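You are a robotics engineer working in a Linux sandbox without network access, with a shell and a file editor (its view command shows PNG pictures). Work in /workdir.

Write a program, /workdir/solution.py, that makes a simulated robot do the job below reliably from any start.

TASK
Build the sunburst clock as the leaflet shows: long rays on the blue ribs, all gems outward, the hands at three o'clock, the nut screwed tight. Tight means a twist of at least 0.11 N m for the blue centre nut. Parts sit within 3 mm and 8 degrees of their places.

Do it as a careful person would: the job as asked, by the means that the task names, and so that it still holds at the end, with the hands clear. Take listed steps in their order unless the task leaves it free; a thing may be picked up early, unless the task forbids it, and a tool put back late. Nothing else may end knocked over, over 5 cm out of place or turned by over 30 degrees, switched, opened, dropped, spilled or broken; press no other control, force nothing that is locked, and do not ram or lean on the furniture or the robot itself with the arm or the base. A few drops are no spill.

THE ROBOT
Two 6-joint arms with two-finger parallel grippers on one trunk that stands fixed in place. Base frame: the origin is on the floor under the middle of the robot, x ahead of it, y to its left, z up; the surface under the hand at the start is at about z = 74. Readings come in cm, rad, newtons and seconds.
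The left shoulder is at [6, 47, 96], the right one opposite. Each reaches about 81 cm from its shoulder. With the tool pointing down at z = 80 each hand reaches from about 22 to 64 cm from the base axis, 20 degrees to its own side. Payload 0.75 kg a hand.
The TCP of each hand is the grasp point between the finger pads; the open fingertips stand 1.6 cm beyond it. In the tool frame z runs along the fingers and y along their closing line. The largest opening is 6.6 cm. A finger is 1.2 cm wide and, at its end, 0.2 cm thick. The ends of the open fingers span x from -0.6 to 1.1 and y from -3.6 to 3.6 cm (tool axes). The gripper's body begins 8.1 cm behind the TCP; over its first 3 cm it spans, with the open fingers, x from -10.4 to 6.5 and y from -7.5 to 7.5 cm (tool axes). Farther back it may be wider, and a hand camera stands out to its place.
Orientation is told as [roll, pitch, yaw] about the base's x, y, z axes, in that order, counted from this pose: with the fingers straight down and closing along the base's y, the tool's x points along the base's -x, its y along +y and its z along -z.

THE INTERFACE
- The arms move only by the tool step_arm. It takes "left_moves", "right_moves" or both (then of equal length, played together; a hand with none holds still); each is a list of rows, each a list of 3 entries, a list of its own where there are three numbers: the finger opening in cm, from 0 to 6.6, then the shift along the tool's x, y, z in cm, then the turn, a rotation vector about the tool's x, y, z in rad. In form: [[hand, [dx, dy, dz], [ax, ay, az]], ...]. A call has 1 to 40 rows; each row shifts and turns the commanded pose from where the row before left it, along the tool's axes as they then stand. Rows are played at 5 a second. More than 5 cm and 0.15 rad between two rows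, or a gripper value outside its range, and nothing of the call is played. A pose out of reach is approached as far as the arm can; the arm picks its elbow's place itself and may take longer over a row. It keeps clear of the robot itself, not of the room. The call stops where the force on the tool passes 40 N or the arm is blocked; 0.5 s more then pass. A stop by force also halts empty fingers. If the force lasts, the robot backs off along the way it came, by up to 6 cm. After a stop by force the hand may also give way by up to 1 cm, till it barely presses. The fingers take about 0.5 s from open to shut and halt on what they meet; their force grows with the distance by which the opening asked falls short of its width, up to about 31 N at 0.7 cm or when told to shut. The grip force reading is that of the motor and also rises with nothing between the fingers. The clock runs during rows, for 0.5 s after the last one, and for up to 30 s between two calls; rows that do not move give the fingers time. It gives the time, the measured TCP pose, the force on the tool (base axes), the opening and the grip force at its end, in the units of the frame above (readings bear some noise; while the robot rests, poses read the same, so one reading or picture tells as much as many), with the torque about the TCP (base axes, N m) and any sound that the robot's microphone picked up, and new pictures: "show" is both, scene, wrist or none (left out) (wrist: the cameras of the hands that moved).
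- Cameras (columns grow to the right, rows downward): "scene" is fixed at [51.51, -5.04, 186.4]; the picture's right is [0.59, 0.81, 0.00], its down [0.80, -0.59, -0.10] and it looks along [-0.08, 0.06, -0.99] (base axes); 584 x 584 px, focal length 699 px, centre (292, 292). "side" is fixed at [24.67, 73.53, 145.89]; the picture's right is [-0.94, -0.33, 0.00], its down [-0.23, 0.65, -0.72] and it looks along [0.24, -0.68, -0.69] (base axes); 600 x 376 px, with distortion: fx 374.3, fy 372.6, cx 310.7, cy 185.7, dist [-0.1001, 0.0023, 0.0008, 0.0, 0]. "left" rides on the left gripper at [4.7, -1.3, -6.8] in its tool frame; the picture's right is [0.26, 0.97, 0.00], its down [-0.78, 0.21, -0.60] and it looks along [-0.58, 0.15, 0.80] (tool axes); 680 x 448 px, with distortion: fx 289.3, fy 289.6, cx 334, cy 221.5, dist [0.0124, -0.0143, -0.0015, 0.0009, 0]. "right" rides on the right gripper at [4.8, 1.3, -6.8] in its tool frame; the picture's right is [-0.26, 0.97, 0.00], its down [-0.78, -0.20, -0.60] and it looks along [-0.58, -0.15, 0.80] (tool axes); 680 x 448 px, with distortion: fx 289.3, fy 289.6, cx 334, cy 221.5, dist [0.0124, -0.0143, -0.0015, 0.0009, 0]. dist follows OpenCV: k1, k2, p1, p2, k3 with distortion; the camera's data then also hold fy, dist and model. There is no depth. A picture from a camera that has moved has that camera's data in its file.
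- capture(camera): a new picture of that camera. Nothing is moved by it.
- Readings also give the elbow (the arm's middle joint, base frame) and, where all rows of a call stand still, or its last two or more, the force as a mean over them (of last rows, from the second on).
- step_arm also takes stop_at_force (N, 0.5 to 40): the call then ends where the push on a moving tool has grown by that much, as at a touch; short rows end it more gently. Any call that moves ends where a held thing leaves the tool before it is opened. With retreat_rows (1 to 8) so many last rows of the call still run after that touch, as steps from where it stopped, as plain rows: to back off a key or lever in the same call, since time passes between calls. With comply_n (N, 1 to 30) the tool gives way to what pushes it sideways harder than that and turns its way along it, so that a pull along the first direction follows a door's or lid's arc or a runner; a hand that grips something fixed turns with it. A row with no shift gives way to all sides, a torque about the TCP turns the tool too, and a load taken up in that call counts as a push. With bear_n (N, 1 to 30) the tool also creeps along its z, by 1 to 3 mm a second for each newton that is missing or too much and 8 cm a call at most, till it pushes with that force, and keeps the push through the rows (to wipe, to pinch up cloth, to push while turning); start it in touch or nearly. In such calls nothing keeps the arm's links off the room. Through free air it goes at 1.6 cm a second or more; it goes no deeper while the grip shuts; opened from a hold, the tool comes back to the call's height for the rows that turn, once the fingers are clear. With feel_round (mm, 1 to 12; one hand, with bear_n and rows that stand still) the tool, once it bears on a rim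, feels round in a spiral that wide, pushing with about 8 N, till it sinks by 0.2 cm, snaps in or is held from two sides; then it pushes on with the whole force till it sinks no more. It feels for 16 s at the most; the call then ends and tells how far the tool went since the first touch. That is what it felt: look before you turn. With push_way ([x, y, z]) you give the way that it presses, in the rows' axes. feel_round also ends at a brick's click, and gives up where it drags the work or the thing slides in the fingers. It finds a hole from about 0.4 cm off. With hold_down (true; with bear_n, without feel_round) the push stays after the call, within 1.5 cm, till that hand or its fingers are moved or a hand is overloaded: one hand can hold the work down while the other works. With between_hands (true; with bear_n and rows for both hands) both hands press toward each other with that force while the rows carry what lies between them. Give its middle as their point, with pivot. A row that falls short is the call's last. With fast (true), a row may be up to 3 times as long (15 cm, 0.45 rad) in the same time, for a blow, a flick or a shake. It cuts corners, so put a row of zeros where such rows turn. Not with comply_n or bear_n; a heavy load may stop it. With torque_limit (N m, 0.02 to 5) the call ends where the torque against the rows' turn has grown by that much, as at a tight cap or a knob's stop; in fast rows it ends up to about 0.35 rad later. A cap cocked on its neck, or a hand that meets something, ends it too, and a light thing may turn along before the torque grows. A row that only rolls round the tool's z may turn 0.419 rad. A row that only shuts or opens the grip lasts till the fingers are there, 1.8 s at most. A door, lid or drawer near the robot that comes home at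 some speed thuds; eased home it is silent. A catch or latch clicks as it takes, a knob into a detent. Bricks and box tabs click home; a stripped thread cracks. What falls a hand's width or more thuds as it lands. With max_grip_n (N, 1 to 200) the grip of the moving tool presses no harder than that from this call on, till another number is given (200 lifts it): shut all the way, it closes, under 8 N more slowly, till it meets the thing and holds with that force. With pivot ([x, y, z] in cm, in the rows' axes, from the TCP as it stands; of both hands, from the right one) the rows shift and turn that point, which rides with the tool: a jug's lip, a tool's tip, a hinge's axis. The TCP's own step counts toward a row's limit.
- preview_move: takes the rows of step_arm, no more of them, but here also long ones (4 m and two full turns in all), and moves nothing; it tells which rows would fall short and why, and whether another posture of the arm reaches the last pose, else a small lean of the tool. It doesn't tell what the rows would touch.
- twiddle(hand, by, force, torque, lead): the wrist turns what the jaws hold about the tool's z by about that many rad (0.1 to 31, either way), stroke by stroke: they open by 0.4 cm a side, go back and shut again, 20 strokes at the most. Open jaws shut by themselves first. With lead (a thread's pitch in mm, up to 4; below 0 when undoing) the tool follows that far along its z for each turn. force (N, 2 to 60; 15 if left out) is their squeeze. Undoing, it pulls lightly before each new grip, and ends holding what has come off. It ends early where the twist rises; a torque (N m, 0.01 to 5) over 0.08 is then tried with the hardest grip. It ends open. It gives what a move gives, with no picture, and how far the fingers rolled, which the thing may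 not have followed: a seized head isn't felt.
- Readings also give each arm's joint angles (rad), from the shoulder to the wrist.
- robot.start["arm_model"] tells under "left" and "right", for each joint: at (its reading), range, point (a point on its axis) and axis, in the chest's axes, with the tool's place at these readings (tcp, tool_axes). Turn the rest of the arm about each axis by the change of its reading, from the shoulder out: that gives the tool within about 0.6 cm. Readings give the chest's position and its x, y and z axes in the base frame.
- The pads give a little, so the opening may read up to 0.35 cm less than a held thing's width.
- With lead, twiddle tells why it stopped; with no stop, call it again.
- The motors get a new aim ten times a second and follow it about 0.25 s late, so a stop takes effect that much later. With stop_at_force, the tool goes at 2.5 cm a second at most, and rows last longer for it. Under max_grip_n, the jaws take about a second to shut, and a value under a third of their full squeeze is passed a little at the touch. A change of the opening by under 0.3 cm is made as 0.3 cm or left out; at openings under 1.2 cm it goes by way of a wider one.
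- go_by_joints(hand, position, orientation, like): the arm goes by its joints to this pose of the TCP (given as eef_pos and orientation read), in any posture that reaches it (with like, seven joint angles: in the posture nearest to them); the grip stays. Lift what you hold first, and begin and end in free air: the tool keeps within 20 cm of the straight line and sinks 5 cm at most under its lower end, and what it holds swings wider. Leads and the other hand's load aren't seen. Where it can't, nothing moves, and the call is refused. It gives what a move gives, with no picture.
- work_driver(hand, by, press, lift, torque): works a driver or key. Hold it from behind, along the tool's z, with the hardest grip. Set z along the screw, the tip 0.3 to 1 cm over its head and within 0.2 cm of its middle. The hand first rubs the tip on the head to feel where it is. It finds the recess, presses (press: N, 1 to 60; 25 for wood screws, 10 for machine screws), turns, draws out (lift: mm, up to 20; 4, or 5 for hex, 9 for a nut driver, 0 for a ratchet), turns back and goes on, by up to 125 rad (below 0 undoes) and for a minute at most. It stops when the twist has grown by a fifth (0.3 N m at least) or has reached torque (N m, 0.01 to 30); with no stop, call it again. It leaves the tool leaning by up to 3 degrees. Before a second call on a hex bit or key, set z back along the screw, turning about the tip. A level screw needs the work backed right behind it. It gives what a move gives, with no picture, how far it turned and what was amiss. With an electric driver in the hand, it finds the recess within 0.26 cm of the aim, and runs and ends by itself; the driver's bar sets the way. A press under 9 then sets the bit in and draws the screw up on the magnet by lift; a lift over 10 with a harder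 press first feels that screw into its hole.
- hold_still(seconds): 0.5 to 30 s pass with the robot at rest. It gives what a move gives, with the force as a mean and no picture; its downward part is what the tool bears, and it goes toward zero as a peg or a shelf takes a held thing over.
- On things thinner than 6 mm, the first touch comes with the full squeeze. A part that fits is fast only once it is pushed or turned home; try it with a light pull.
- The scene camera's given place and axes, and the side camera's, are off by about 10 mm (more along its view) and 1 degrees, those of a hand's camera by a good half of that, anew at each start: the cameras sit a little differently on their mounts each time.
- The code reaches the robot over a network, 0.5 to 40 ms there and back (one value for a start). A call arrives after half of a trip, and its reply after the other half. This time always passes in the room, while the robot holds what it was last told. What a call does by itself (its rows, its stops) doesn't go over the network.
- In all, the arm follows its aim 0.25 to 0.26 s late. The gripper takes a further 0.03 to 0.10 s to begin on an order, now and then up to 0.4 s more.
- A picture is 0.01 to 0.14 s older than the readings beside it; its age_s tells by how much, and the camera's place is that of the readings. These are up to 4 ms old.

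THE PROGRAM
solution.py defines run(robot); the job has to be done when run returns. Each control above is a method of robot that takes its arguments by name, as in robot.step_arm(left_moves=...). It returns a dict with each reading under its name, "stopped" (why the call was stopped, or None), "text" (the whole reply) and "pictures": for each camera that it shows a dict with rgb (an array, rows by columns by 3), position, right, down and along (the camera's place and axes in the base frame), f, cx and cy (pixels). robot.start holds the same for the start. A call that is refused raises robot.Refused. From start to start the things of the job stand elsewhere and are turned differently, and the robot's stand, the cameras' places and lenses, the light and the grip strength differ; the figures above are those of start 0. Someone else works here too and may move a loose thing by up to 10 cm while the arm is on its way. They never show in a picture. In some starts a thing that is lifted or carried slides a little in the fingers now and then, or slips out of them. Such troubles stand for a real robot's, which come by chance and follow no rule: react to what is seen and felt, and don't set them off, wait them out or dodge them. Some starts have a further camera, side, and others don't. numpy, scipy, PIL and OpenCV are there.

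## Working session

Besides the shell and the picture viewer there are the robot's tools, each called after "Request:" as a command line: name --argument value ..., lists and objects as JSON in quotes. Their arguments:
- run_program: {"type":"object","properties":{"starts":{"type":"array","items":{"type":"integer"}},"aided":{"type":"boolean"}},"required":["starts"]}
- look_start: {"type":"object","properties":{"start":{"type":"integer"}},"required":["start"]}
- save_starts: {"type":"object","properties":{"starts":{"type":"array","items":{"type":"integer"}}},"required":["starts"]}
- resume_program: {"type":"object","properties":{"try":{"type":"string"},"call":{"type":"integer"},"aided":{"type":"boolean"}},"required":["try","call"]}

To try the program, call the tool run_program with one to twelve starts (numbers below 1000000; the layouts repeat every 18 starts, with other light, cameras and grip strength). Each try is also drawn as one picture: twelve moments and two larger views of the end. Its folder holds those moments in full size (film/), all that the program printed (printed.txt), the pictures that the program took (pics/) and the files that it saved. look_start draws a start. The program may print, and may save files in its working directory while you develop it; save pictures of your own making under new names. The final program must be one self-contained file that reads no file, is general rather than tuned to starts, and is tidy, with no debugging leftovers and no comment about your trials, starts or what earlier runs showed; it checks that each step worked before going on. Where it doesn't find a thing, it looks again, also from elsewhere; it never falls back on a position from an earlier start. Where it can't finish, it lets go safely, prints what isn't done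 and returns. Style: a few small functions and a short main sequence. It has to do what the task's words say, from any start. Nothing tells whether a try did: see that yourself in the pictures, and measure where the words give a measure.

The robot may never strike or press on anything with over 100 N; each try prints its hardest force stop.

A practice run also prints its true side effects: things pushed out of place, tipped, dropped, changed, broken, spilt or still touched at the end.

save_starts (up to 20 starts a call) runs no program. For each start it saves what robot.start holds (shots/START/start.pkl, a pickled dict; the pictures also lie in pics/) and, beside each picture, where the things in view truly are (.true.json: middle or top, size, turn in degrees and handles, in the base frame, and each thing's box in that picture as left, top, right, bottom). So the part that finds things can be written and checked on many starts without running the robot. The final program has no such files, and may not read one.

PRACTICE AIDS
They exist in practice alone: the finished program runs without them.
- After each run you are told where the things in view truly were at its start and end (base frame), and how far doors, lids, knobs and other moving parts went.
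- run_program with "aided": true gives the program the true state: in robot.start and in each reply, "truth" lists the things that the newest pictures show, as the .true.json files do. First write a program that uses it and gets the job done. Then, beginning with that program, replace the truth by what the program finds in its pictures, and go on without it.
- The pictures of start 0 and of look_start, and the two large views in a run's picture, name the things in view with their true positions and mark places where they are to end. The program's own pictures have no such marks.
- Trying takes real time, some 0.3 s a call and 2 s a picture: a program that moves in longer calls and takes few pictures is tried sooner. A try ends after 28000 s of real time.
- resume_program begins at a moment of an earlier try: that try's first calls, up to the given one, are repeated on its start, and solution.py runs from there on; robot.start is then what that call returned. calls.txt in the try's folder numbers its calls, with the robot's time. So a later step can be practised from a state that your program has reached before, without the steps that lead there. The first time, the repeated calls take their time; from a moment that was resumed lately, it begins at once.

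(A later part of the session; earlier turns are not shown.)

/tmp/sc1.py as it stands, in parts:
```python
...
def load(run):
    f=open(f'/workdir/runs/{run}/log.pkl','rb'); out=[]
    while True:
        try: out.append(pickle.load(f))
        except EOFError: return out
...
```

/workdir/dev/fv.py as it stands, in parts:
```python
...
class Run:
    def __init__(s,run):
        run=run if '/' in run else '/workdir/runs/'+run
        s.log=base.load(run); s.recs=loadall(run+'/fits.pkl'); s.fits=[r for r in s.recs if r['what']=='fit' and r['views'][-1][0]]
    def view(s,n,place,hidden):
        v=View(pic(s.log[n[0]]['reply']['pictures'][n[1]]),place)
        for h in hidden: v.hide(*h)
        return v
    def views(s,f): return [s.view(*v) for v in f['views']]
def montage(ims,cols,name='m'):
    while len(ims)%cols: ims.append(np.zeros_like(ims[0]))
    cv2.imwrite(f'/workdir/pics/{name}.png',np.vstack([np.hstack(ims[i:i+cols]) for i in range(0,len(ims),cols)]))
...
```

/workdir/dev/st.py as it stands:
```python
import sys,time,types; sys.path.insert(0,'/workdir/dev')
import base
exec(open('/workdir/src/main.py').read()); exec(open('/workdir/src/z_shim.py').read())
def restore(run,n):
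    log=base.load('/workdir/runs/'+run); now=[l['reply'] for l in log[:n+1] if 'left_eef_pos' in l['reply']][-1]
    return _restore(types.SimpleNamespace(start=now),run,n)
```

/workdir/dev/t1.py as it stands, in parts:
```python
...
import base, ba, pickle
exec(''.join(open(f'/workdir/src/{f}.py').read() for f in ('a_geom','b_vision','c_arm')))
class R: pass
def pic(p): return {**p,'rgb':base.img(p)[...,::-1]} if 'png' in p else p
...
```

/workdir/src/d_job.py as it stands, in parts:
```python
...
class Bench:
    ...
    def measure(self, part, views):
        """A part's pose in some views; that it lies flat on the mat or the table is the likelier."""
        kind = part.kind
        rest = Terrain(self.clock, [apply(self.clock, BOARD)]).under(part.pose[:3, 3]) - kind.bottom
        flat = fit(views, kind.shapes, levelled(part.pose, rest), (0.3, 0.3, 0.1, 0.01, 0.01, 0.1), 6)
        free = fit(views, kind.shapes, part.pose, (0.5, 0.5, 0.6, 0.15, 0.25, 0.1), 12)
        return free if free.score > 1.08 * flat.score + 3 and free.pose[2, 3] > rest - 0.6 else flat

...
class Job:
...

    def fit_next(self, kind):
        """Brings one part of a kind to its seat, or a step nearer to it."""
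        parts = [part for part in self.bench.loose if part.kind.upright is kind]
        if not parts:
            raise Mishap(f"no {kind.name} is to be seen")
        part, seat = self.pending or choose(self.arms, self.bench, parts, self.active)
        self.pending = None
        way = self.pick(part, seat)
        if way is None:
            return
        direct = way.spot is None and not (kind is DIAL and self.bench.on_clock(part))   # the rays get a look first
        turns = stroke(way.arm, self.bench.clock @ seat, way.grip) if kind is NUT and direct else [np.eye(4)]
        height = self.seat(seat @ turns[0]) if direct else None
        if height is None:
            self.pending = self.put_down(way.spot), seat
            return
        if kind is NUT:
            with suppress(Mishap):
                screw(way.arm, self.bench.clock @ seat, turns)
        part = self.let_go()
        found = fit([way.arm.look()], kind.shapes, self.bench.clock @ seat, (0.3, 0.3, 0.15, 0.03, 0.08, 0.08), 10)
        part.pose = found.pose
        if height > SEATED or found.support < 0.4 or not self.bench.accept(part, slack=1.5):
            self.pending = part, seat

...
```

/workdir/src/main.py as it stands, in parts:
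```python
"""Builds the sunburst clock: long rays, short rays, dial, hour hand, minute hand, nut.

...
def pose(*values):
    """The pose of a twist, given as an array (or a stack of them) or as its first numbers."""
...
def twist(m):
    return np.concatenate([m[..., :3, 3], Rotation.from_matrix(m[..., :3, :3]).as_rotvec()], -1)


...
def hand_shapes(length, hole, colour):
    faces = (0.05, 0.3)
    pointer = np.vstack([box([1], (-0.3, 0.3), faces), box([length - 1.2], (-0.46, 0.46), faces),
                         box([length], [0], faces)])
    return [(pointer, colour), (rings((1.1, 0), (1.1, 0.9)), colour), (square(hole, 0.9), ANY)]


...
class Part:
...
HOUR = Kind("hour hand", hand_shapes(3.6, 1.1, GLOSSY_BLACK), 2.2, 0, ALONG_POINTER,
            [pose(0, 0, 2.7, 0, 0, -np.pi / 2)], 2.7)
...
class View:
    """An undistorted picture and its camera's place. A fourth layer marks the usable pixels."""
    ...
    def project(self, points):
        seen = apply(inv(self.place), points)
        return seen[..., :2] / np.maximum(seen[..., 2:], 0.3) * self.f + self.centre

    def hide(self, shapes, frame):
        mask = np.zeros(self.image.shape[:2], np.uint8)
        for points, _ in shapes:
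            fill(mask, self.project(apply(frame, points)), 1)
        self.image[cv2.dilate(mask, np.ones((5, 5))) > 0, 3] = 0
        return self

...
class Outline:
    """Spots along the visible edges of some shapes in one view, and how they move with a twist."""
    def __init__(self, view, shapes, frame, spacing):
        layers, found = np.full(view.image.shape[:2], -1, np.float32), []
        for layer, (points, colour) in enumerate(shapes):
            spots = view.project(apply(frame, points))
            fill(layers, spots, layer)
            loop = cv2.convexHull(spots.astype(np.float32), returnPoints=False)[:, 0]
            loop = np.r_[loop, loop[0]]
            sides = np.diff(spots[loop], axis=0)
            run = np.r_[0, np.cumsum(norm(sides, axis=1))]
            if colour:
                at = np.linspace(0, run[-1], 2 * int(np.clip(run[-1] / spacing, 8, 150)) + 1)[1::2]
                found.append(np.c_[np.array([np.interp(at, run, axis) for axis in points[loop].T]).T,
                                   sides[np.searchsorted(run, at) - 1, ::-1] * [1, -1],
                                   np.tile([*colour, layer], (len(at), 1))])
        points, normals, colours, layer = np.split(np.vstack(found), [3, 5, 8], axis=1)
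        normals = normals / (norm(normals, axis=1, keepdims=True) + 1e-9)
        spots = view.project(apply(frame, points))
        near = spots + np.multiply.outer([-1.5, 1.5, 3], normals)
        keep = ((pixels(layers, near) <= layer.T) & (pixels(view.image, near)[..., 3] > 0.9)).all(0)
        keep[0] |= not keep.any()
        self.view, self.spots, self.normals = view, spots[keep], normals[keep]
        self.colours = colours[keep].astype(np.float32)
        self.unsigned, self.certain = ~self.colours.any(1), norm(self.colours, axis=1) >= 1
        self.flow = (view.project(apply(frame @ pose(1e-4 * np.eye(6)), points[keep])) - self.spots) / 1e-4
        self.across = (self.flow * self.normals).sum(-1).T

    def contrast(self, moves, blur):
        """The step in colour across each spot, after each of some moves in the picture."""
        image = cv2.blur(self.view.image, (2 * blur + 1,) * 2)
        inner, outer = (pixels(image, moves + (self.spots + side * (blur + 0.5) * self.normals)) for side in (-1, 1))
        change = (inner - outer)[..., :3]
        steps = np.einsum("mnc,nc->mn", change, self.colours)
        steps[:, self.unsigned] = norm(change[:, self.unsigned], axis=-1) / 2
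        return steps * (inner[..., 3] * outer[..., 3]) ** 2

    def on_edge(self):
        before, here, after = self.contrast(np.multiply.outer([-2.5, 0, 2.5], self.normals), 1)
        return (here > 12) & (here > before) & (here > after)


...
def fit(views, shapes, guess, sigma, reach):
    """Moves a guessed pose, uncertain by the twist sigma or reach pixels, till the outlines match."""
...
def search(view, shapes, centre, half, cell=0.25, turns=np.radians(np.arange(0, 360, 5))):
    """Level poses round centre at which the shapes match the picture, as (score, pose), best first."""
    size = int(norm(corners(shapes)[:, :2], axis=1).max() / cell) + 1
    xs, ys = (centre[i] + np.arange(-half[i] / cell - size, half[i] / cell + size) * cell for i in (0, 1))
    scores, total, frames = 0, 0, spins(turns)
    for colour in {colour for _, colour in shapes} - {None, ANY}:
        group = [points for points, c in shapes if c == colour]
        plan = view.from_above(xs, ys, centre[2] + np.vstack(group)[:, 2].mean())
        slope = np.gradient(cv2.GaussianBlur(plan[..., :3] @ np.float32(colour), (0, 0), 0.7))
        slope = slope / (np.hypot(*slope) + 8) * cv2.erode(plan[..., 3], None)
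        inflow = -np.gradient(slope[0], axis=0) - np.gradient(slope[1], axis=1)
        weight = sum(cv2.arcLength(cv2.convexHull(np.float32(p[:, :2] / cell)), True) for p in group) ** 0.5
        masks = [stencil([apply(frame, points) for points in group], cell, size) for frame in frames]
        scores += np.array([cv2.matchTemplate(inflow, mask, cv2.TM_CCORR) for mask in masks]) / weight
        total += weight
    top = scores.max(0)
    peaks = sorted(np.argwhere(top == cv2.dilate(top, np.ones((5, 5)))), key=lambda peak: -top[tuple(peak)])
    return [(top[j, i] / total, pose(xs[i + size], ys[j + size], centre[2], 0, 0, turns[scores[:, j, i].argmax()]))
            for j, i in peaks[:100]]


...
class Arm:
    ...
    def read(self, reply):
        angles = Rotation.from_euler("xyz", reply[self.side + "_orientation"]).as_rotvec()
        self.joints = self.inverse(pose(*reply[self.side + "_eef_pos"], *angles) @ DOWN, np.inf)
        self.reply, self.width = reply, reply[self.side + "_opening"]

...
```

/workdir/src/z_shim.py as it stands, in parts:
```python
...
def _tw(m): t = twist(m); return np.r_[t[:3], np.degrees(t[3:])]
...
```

View /workdir/pics/m.png

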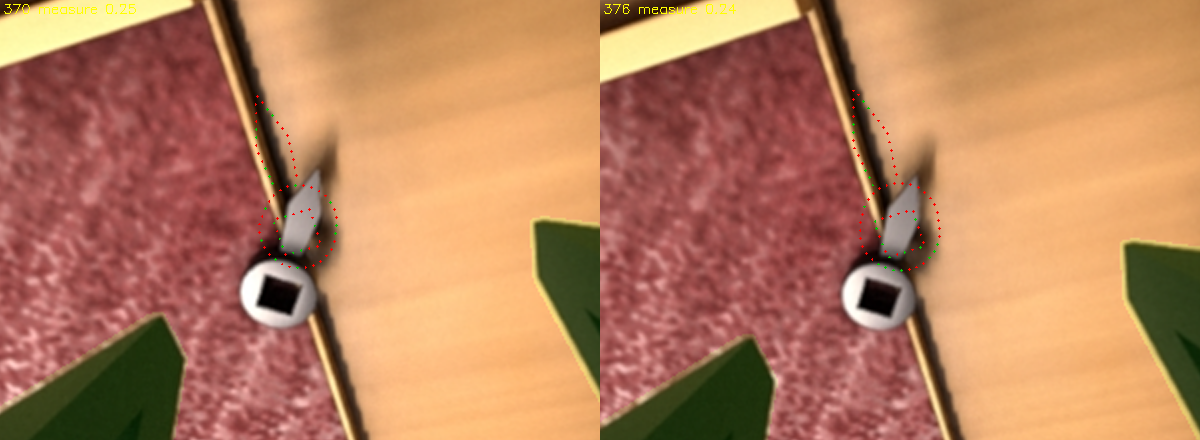

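```bash
cd /workdir/dev; cat > /tmp/d7.py <<'E'
import sys; sys.path.insert(0,'/workdir/dev')
from st import *
import fv
r=fv.Run('023_start51')
job=restore('023_start51',368); b=job.bench; part=[p for p in b.loose if p.kind is HOUR][0]; print(_tw(part.pose))
for n in (370,376):
    f=[f for f in r.fits if f['n']==n][0]; v=r.views(f)[0]
    for z in (74.05,75.05):
        for sc,at in search(v,HOUR.shapes,(*part.pose[:2,3],z),(3,3),0.2)[:5]:
            g=b.measure(Part(HOUR,at),[v]); print(n,z,'%.2f'%sc,_tw(at)[[0,1,5]],'fit %.0f %.2f'%(g.score,g.support),_tw(g.pose))
    g=b.measure(part,[v]); print('supposed fit %.0f %.2f'%(g.score,g.support),_tw(g.pose))
E
python3 /tmp/d7.py
```

```text
Traceback (most recent call last):
  File "/tmp/d7.py", line 5, in <module>
    job=restore('023_start51',368); b=job.bench; part=[p for p in b.loose if p.kind is HOUR][0]; print(_tw(part.pose))
                                                                                                       ^^^
NameError: name '_tw' is not defined
```

```bash
cd /workdir/dev; sed -i 's/^from st import \*/from st import *; from st import _tw/' /tmp/d7.py; python3 /tmp/d7.py
```

```text
[ 51.8   -59.637  74.046   0.      0.    -30.   ]
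370 74.05 0.53 [ 53.    -60.437   0.   ] fit 48 0.22 [ 53.145 -60.509  74.056   0.096   0.055   1.025]
370 74.05 0.47 [  52.     -59.637 -165.   ] fit 62 0.64 [  52.117  -59.561   75.037    0.111   -0.041 -161.51 ]
370 74.05 0.46 [ 54.6   -61.037  10.   ] fit 44 0.22 [ 54.652 -60.901  74.03    0.002   0.025   8.324]
370 74.05 0.45 [  50.6    -59.837 -170.   ] fit 32 0.28 [  50.709  -59.916   75.031    0.117   -0.076 -170.168]
370 74.05 0.38 [  48.8    -60.037 -175.   ] fit 21 0.21 [  48.819  -60.023   74.046    0.1     -0.095 -176.007]
370 75.05 0.54 [ 53.6   -60.637   0.   ] fit 50 0.26 [ 53.414 -60.524  74.057  -0.014   0.029   0.835]
370 75.05 0.50 [  52.4    -59.837 -165.   ] fit 60 0.57 [  52.143  -59.608   75.06    -0.007   -0.092 -162.521]
370 75.05 0.45 [  51.2    -60.037 -170.   ] fit 54 0.44 [  52.142  -59.662   75.04     6.359   -4.4   -164.507]
370 75.05 0.42 [ 54.6   -61.237  10.   ] fit 42 0.22 [ 54.635 -60.913  74.023  -0.03   -0.019   9.153]
370 75.05 0.42 [  49.     -60.237 -175.   ] fit 18 0.19 [  48.86   -60.057   74.067    0.057    0.009 -176.784]
supposed fit 61 0.40 [ 52.095 -59.583  75.024   0.109   0.001 -30.426]
376 74.05 0.53 [ 53.2   -60.437   0.   ] fit 46 0.27 [ 53.404 -60.53   74.026   0.006   0.04    1.219]
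376 74.05 0.48 [  52.     -59.437 -160.   ] fit 60 0.64 [  52.099  -59.559   75.042    0.043   -0.031 -161.163]
376 74.05 0.45 [ 54.6   -61.037  10.   ] fit 43 0.21 [ 54.878 -60.879  74.036  -0.      0.012   8.071]
376 74.05 0.45 [  50.8    -59.837 -170.   ] fit 32 0.26 [  50.952  -59.829   75.034    0.116    0.168 -168.145]
376 74.05 0.40 [  48.8    -60.037 -175.   ] fit 19 0.19 [  48.777  -60.025   74.039    0.058    0.029 -176.044]
376 75.05 0.52 [ 53.6   -60.637   0.   ] fit 46 0.26 [ 53.429 -60.546  74.054   0.079   0.056   1.204]
376 75.05 0.51 [  52.4    -59.837 -165.   ] fit 57 0.67 [  52.114  -59.569   75.05    -0.067   -0.044 -161.706]
376 75.05 0.45 [  51.2    -60.037 -170.   ] fit 49 0.56 [  52.045  -59.549   74.868    8.006    3.53  -163.723]
376 75.05 0.42 [  49.2    -60.237 -175.   ] fit 17 0.22 [  48.897  -60.037   74.057   -0.026   -0.065 -176.186]
376 75.05 0.40 [ 54.6   -61.037  10.   ] fit 43 0.18 [ 54.765 -60.881  74.034  -0.167  -0.048   8.146]
supposed fit 58 0.46 [ 52.123 -59.58   75.036  -0.065  -0.04  -29.617]
```

```bash
cd /workdir/dev; cat > /tmp/hh0.py <<'E'
import sys,glob,os; sys.path.insert(0,'/workdir/dev')
from fv import *
D=[]
for run in sorted(glob.glob('/workdir/runs/01[89]_*')+glob.glob('/workdir/runs/02[1-9]_*')):
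    if not os.path.exists(run+'/fits.pkl'): continue
    r=Run(run)
    for name in ('hour hand','minute hand'):
        F=[f for f in r.fits if f['name']==name]
        two=[f for f in F if f['by']=='measure' and len(f['views'])==2]
        for n in sorted({f['n'] for f in two}):
            f=[g for g in two if g['n']==n][0]
            if f['support']>.4:
                for tag,v in zip(('find','hover'),f['views']): D.append((os.path.basename(run),name,tag,v[0][0],r.log[v[0][0]]['reply']['pictures'][v[0][1]],v[1],v[2],f['pose']))
        for f in F:
            if f['by']=='fit_next': v=f['views'][0]; D.append((os.path.basename(run),name,'seat',v[0][0],r.log[v[0][0]]['reply']['pictures'][v[0][1]],v[1],v[2],f['pose']))
    if run.endswith('023_start51'):
        for n in (370,376):
            v=[f for f in r.fits if f['n']==n][0]['views'][0]; D.append((os.path.basename(run),'hour hand','find',n,r.log[n]['reply']['pictures'][v[0][1]],v[1],v[2],pose(52.11,-59.58,75.03,0,0,np.radians(-31))))
pickle.dump(D,open('/tmp/hh.pkl','wb'))
ims=[]
for d in D:
    if d[2]=='find':
        v=View(pic(d[4]),d[5]); c=v.project(d[7][None,:3,3])[0].round().astype(int); im=np.clip(v.image[...,2::-1],0,255).astype(np.uint8); im=cv2.copyMakeBorder(im,80,80,80,80,0)[c[1]:c[1]+160,c[0]:c[0]+160].copy(); cv2.putText(im,d[0][1:3]+'/'+d[0][9:],(2,12),0,.4,(0,255,255)); ims.append((d[1],im))
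montage([i for _,i in sorted(ims,key=lambda x:x[0])],9); print(len(D))
E
python3 /tmp/hh0.py
```

```text
80
```

View /workdir/pics/m.png

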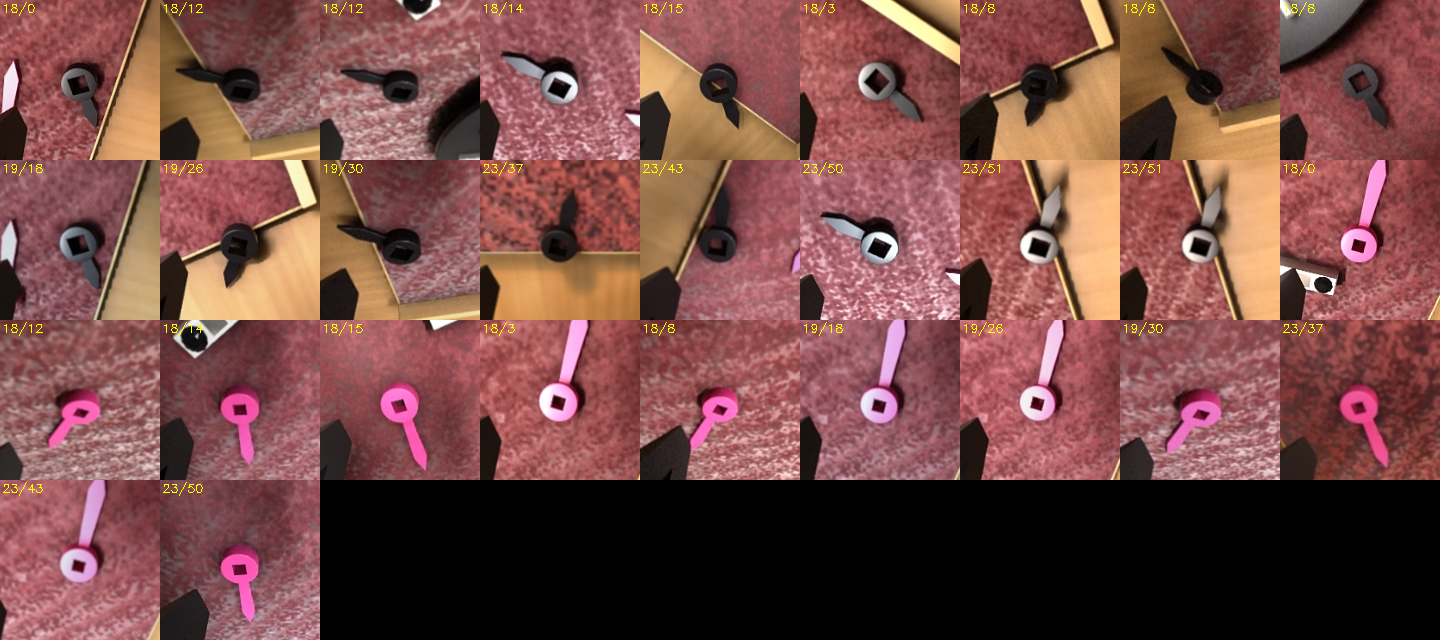

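```bash
cd /workdir/dev; cat > /tmp/hh1.py <<'E'
import sys,glob,os; sys.path.insert(0,'/workdir/dev')
import t1; from t1 import *
src=''.join(open(f'/workdir/src/{f}.py').read() for f in ('a_geom','b_vision'))
src=src.replace('np.split(np.vstack(found), [3, 5, 8], axis=1)','np.split(np.vstack(found), [3, 5, 9], axis=1)').replace('np.tile([*colour, layer]','np.tile([*(*colour, 0)[:4], layer]')
src=src.replace('change = (inner - outer)[..., :3]','change = shades(inner) - shades(outer)').replace('norm(change[:, self.unsigned], axis=-1)','norm(change[:, self.unsigned, :3], axis=-1)').replace('plan[..., :3] @ np.float32(colour)','shades(plan) @ np.float32((*colour, 0)[:4])')
exec(src)
C=30
def shades(p): return np.concatenate([p[...,:3],600*p[...,:1]/(p[...,:1]+p[...,1:2]+p[...,2:3]+C)],-1)
D=pickle.load(open('/tmp/hh.pkl','rb'))
def ev(name,col,c):
    global C; C=c
    sh=hand_shapes(3.6,1.1,col) if name=='hour hand' else hand_shapes(5.4,.8,col); out={}
    for d in D:
        if d[1]!=name: continue
        v=View(pic(d[4]),d[5])
        for h in d[6]: v.hide(*h)
        g=fit([v],sh,d[7],(.3,.3,.1,.01,.01,.1),6); e=twist(inv(d[7])@g.pose); m=1
        if d[2]!='hover':
            P=search(v,sh,d[7][:3,3],(3,3),.2); ok=[s for s,a in P if norm((a-d[7])[:2,3])<.5 and abs(twist(inv(a)@d[7])[5])<.3]; bad=[s for s,a in P if s not in ok]
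            m=(max(ok) if ok else 0)/max(bad)
        out.setdefault(d[2],[]).append((g.support,m,norm(e[:2]),abs(np.degrees(e[5]))))
    print(name[:4],col,c,' | '.join(f'{k} sup {np.min(np.array(v)[:,0]):.2f} {np.median(np.array(v)[:,0]):.2f} margin {np.sort(np.array(v)[:,1])[:3].round(2)} err {np.max(np.array(v)[:,2]):.2f} {np.max(np.array(v)[:,3]):.0f}' for k,v in out.items()),flush=True)
for a in sys.argv[2:]: ev(sys.argv[1]+' hand',*eval(a))
E
python3 /tmp/hh1.py hour "(-1.8,1.2,0.2),30" "(0,0,0,-1),30" "(0,0,0,-1),60" "(0,0,0,-1.3),15" "(-0.6,0.4,0,-0.8),30" & python3 /tmp/hh1.py minute "(0.3,-1.3,1),30" "(0.3,-1,1),30" "(0,-0.6,1),30" "(0.3,-1.1,1.2),30" "(0.5,-1.3,1.1),30" ; wait
```

```text
minu (0.3, -1.3, 1) 30 find sup 0.48 0.84 margin [0.   0.   1.28] err 0.11 1 | hover sup 0.68 0.94 margin [1. 1. 1.] err 0.04 1 | seat sup 0.75 0.92 margin [1.57 1.87 1.92] err 0.02 0
hour (-1.8, 1.2, 0.2) 30 find sup 0.34 0.67 margin [0.   0.   1.29] err 0.27 2 | hover sup 0.44 0.63 margin [1. 1. 1.] err 0.05 1 | seat sup 0.51 0.73 margin [1.02 1.17 1.2 ] err 0.03 0
minu (0.3, -1, 1) 30 find sup 0.72 0.87 margin [0.   0.   1.95] err 0.13 1 | hover sup 0.67 0.94 margin [1. 1. 1.] err 0.03 1 | seat sup 0.59 0.89 margin [1.52 1.54 1.7 ] err 0.02 0
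minu (0, -0.6, 1) 30 find sup 0.62 0.84 margin [0. 0. 2.] err 0.15 1 | hover sup 0.56 0.92 margin [1. 1. 1.] err 0.04 0 | seat sup 0.42 0.54 margin [0. 0. 0.] err 0.05 2
hour (0, 0, 0, -1) 30 find sup 0.21 0.54 margin [1.32 1.36 1.43] err 0.35 3 | hover sup 0.39 0.69 margin [1. 1. 1.] err 0.15 1 | seat sup 0.07 0.42 margin [0.   0.6  0.89] err 0.16 2
minu (0.3, -1.1, 1.2) 30 find sup 0.76 0.87 margin [0.   0.   1.94] err 0.16 1 | hover sup 0.68 0.94 margin [1. 1. 1.] err 0.03 0 | seat sup 0.52 0.87 margin [1.45 1.5  1.57] err 0.02 0
hour (0, 0, 0, -1) 60 find sup 0.40 0.67 margin [1.08 1.1  1.29] err 0.34 3 | hover sup 0.43 0.69 margin [1. 1. 1.] err 0.12 1 | seat sup 0.27 0.49 margin [0.98 1.02 1.03] err 0.09 1
minu (0.5, -1.3, 1.1) 30 find sup 0.67 0.87 margin [0.   0.   1.77] err 0.16 1 | hover sup 0.82 0.94 margin [1. 1. 1.] err 0.03 1 | seat sup 0.78 0.92 margin [1.57 1.58 1.74] err 0.02 0
hour (0, 0, 0, -1.3) 15 find sup 0.30 0.51 margin [1.35 1.38 1.48] err 0.45 3 | hover sup 0.35 0.74 margin [1. 1. 1.] err 0.18 3 | seat sup 0.02 0.30 margin [0.   0.   0.67] err 0.19 2
hour (-0.6, 0.4, 0, -0.8) 30 find sup 0.42 0.71 margin [1.08 1.12 1.26] err 0.32 3 | hover sup 0.41 0.72 margin [1. 1. 1.] err 0.11 1 | seat sup 0.40 0.68 margin [0.96 1.14 1.14] err 0.09 1
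```

```bash
cd /workdir/dev; cat > /tmp/pv.py <<'E'
import sys,glob,os; sys.path.insert(0,'/workdir/dev')
from fv import *
out=[]
for run in sorted(glob.glob('/workdir/runs/019_*')+glob.glob('/workdir/runs/023_*')):
    r=Run(run); two=[f for f in r.fits if f['by']=='measure' and len(f['views'])==2]
    for n in sorted({f['n'] for f in two}):
        a,b=[g for g in two if g['n']==n][:2]; f=b if b['score']>1.08*a['score']+3 else a
        s=[]
        for v in r.views(f):
            o=Outline(v,f['shapes'],f['pose'],4.15); s.append(o.on_edge()[o.certain].sum()/max(o.certain.sum(),20))
        out.append((s[1],s[0],f['support'],os.path.basename(run),n,f['name']))
print(len(out))
for o in sorted(out)[:22]: print('%.2f %.2f %.2f'%o[:3],*o[3:])
E
python3 /tmp/pv.py; cd ..; for r in 37 43 49 50 51; do echo $r; grep "measure_built held" runs/023_start$r/trace.txt | sed 's/.*sup \([0-9.]*\) .*moved \[\(.*\)\]/\1 \2/' | python3 -c "
import sys,numpy as np
np.set_printoptions(precision=2,suppress=True,linewidth=200)
a=np.array([list(map(float,l.split())) for l in sys.stdin]); print(len(a),'min',a.min(0),'max',a.max(0))"; grep "REJECT\|DRAG\|MISHAP\|PUT" runs/023_start$r/trace.txt | cut -c1-70 | head -22 | tr '\n' ';' | sed 's/short ray/s/g;s/long ray/L/g;s/  */ /g'| cut -c1-900; echo; done
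```

```text
241
0.00 0.95 0.34 019_start30 216 short ray
0.00 0.97 0.44 023_start39 122 long ray
0.00 0.98 0.36 023_start43 70 long ray~
0.01 1.00 0.38 023_start49 53 long ray
0.04 1.00 0.52 023_start39 111 long ray
0.04 0.58 0.24 023_start50 160 short ray
0.15 0.87 0.42 023_start49 139 long ray
0.29 0.58 0.43 019_start32 429 short ray~
0.30 0.63 0.47 019_start32 476 short ray~
0.33 0.33 0.30 019_start32 386 dial
0.47 0.54 0.49 023_start43 344 short ray
0.47 0.82 0.60 023_start43 427 hour hand
0.53 0.35 0.48 023_start37 238 short ray
0.54 0.64 0.57 019_start18 315 hour hand
0.54 0.69 0.63 023_start37 267 short ray
0.58 0.69 0.62 023_start50 378 hour hand
0.60 0.99 0.74 019_start32 197 short ray
0.60 0.50 0.59 023_start43 191 short ray
0.62 0.67 0.65 023_start43 261 short ray~
0.62 0.76 0.69 023_start37 361 nut
0.62 0.81 0.76 019_start32 212 short ray
0.64 0.36 0.52 019_start32 309 short ray
37
20 min [ 0.66 -0.06 -0.05 -0.12 -3.02 -1.61 -5.88] max [0.99 0.08 0.04 0.03 1.89 1.35 0.85]
[45 113s] PUT DOWN L [37.82 0.5 75.62];[92 226s] PUT DOWN L [40.27 3.52 75.62];[122 298s] PUT DOWN L [37.96 0.47 75.62];[262 563s] PUT DOWN s [37.99 0.51 75.62];[355 765s] PUT DOWN nut [35.45 0.57 75.04];[594 1130s] DRAG 5.9;[608 1162s] DRAG 5.9;[622 1195s] DRAG 4.7;[636 1227s] DRAG 4.2;

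43
30 min [ 0.52 -0.09 -0.04 -0.19 -1.71 -1.33 -6.68] max [1.   0.08 0.04 0.05 2.42 0.98 0.97]
[70 160s] MISHAP the L is not where it was;[88 204s] PUT DOWN L [50.8 26.14 75.6 ];[101 241s] PUT DOWN L [40.59 14.33 75.6 ];[138 336s] PUT DOWN L [40.67 14.52 75.6 ];[216 494s] PUT DOWN s [33.01 8.69 75.6 ];[252 582s] PUT DOWN s [ 34.72 -21.36 75.6 ];[269 630s] PUT DOWN s [ 34.72 -21.36 75.6 ];[284 667s] PUT DOWN s [ 34.72 -21.36 75.6 ];[349 809s] MISHAP the s has slid too far in the hand;[354 818s] PUT DOWN s [50.33 8.21 75.6 ];[366 850s] MISHAP a pose is out of reach;[371 858s] PUT DOWN s [32.83 8.43 75.6 ];[471 1080s] PUT DOWN nut [30.23 2.5 75.02];[707 1435s] DRAG 6.7;[721 1467s] DRAG 5.3;[735 1499s] DRAG 4.7;[749 1531s] DRAG 4.0;

49
25 min [ 0.74 -0.07 -0.04 -0.09 -2.32 -0.82 -0.74] max [1.   0.06 0.04 0.09 2.54 1.05 0.59]
[53 128s] MISHAP the L is not where it was;[86 208s] PUT DOWN L [30.31 8.4 75.78];[116 281s] PUT DOWN L [32.81 8.39 75.78];[144 342s] MISHAP the L has slid too far in the hand;[149 352s] PUT DOWN L [ 35.44 -21.72 75.78];[191 460s] MISHAP the s is not where it was;[283 646s] MISHAP stopped in row 2 (right hand): the force on the tool;[342 766s] MISHAP stopped in row 2 (right hand): the force on the tool;[352 792s] MISHAP stopped in row 2 (right hand): the force on the tool;[362 813s] MISHAP stopped in row 2 (right hand): the force on the tool;[385 875s] MISHAP the s is not where it was;[395 898s] MISHAP stopped in row 2 (right hand): the force on the tool;[405 924s] MISHAP stopped in row 2 (right hand): the force on the tool;[415 946s] MISHAP stopped in row 2 (right hand): the force on the tool;[438 1005s] MISHAP the s is not where it was;[448 1027s] MISHAP stopped in row 2 (right hand): 

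50
20 min [ 0.64 -0.06 -0.04 -0.12 -3.05 -1.55 -7.56] max [1.   0.09 0.04 0.07 1.44 1.42 0.97]
[46 117s] PUT DOWN L [43.25 0.62 75.68];[75 186s] PUT DOWN L [40.73 3.61 75.68];[107 272s] PUT DOWN L [40.72 0.52 75.68];[138 351s] PUT DOWN L [45.67 3.66 75.68];[160 407s] MISHAP the s is not where it was;[260 604s] PUT DOWN s [43.35 3.74 75.68];[293 684s] PUT DOWN s [43.25 3.49 75.68];[326 770s] PUT DOWN s [42.91 3.29 75.68];[395 936s] MISHAP the minute hand is not where it was;[430 1007s] PUT DOWN nut [40.91 0.74 75.1 ];[706 1435s] DRAG 7.6;[719 1466s] DRAG 6.5;[732 1497s] DRAG 5.7;[745 1529s] DRAG 5.3;

51
12 min [ 0.83 -0.04 -0.03 -0.07 -2.17 -0.85 -0.47] max [1.   0.07 0.02 0.05 1.46 1.06 0.67]
[62 146s] PUT DOWN L [43.06 10.51 75.63];[93 221s] PUT DOWN L [45.34 7.54 75.63];[143 347s] PUT DOWN L [45.51 4.56 75.63];[153 376s] MISHAP the L has slid too far in the hand;[158 384s] PUT DOWN L [ 32.56 -40.31 75.63];[294 638s] PUT DOWN s [35.58 -1.3 75.63];[324 707s] PUT DOWN s [35.59 -1.28 75.63];[370 817s] MISHAP the hour hand is not where it was;[376 835s] MISHAP the hour hand is not where it was;[382 853s] MISHAP the hour hand is not where it was;[400 895s] MISHAP the hour hand is not where it was;[406 911s] MISHAP the hour hand is not where it was;[412 929s] MISHAP the hour hand is not where it was;[418 947s] MISHAP the hour hand is not where it was;[436 988s] MISHAP the hour hand is not where it was;[442 1005s] MISHAP the hour hand is not where it was;[448 1023s] MISHAP the hour hand is not where it was;[454 1041s] MISHAP the hour hand is not where it was;
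```

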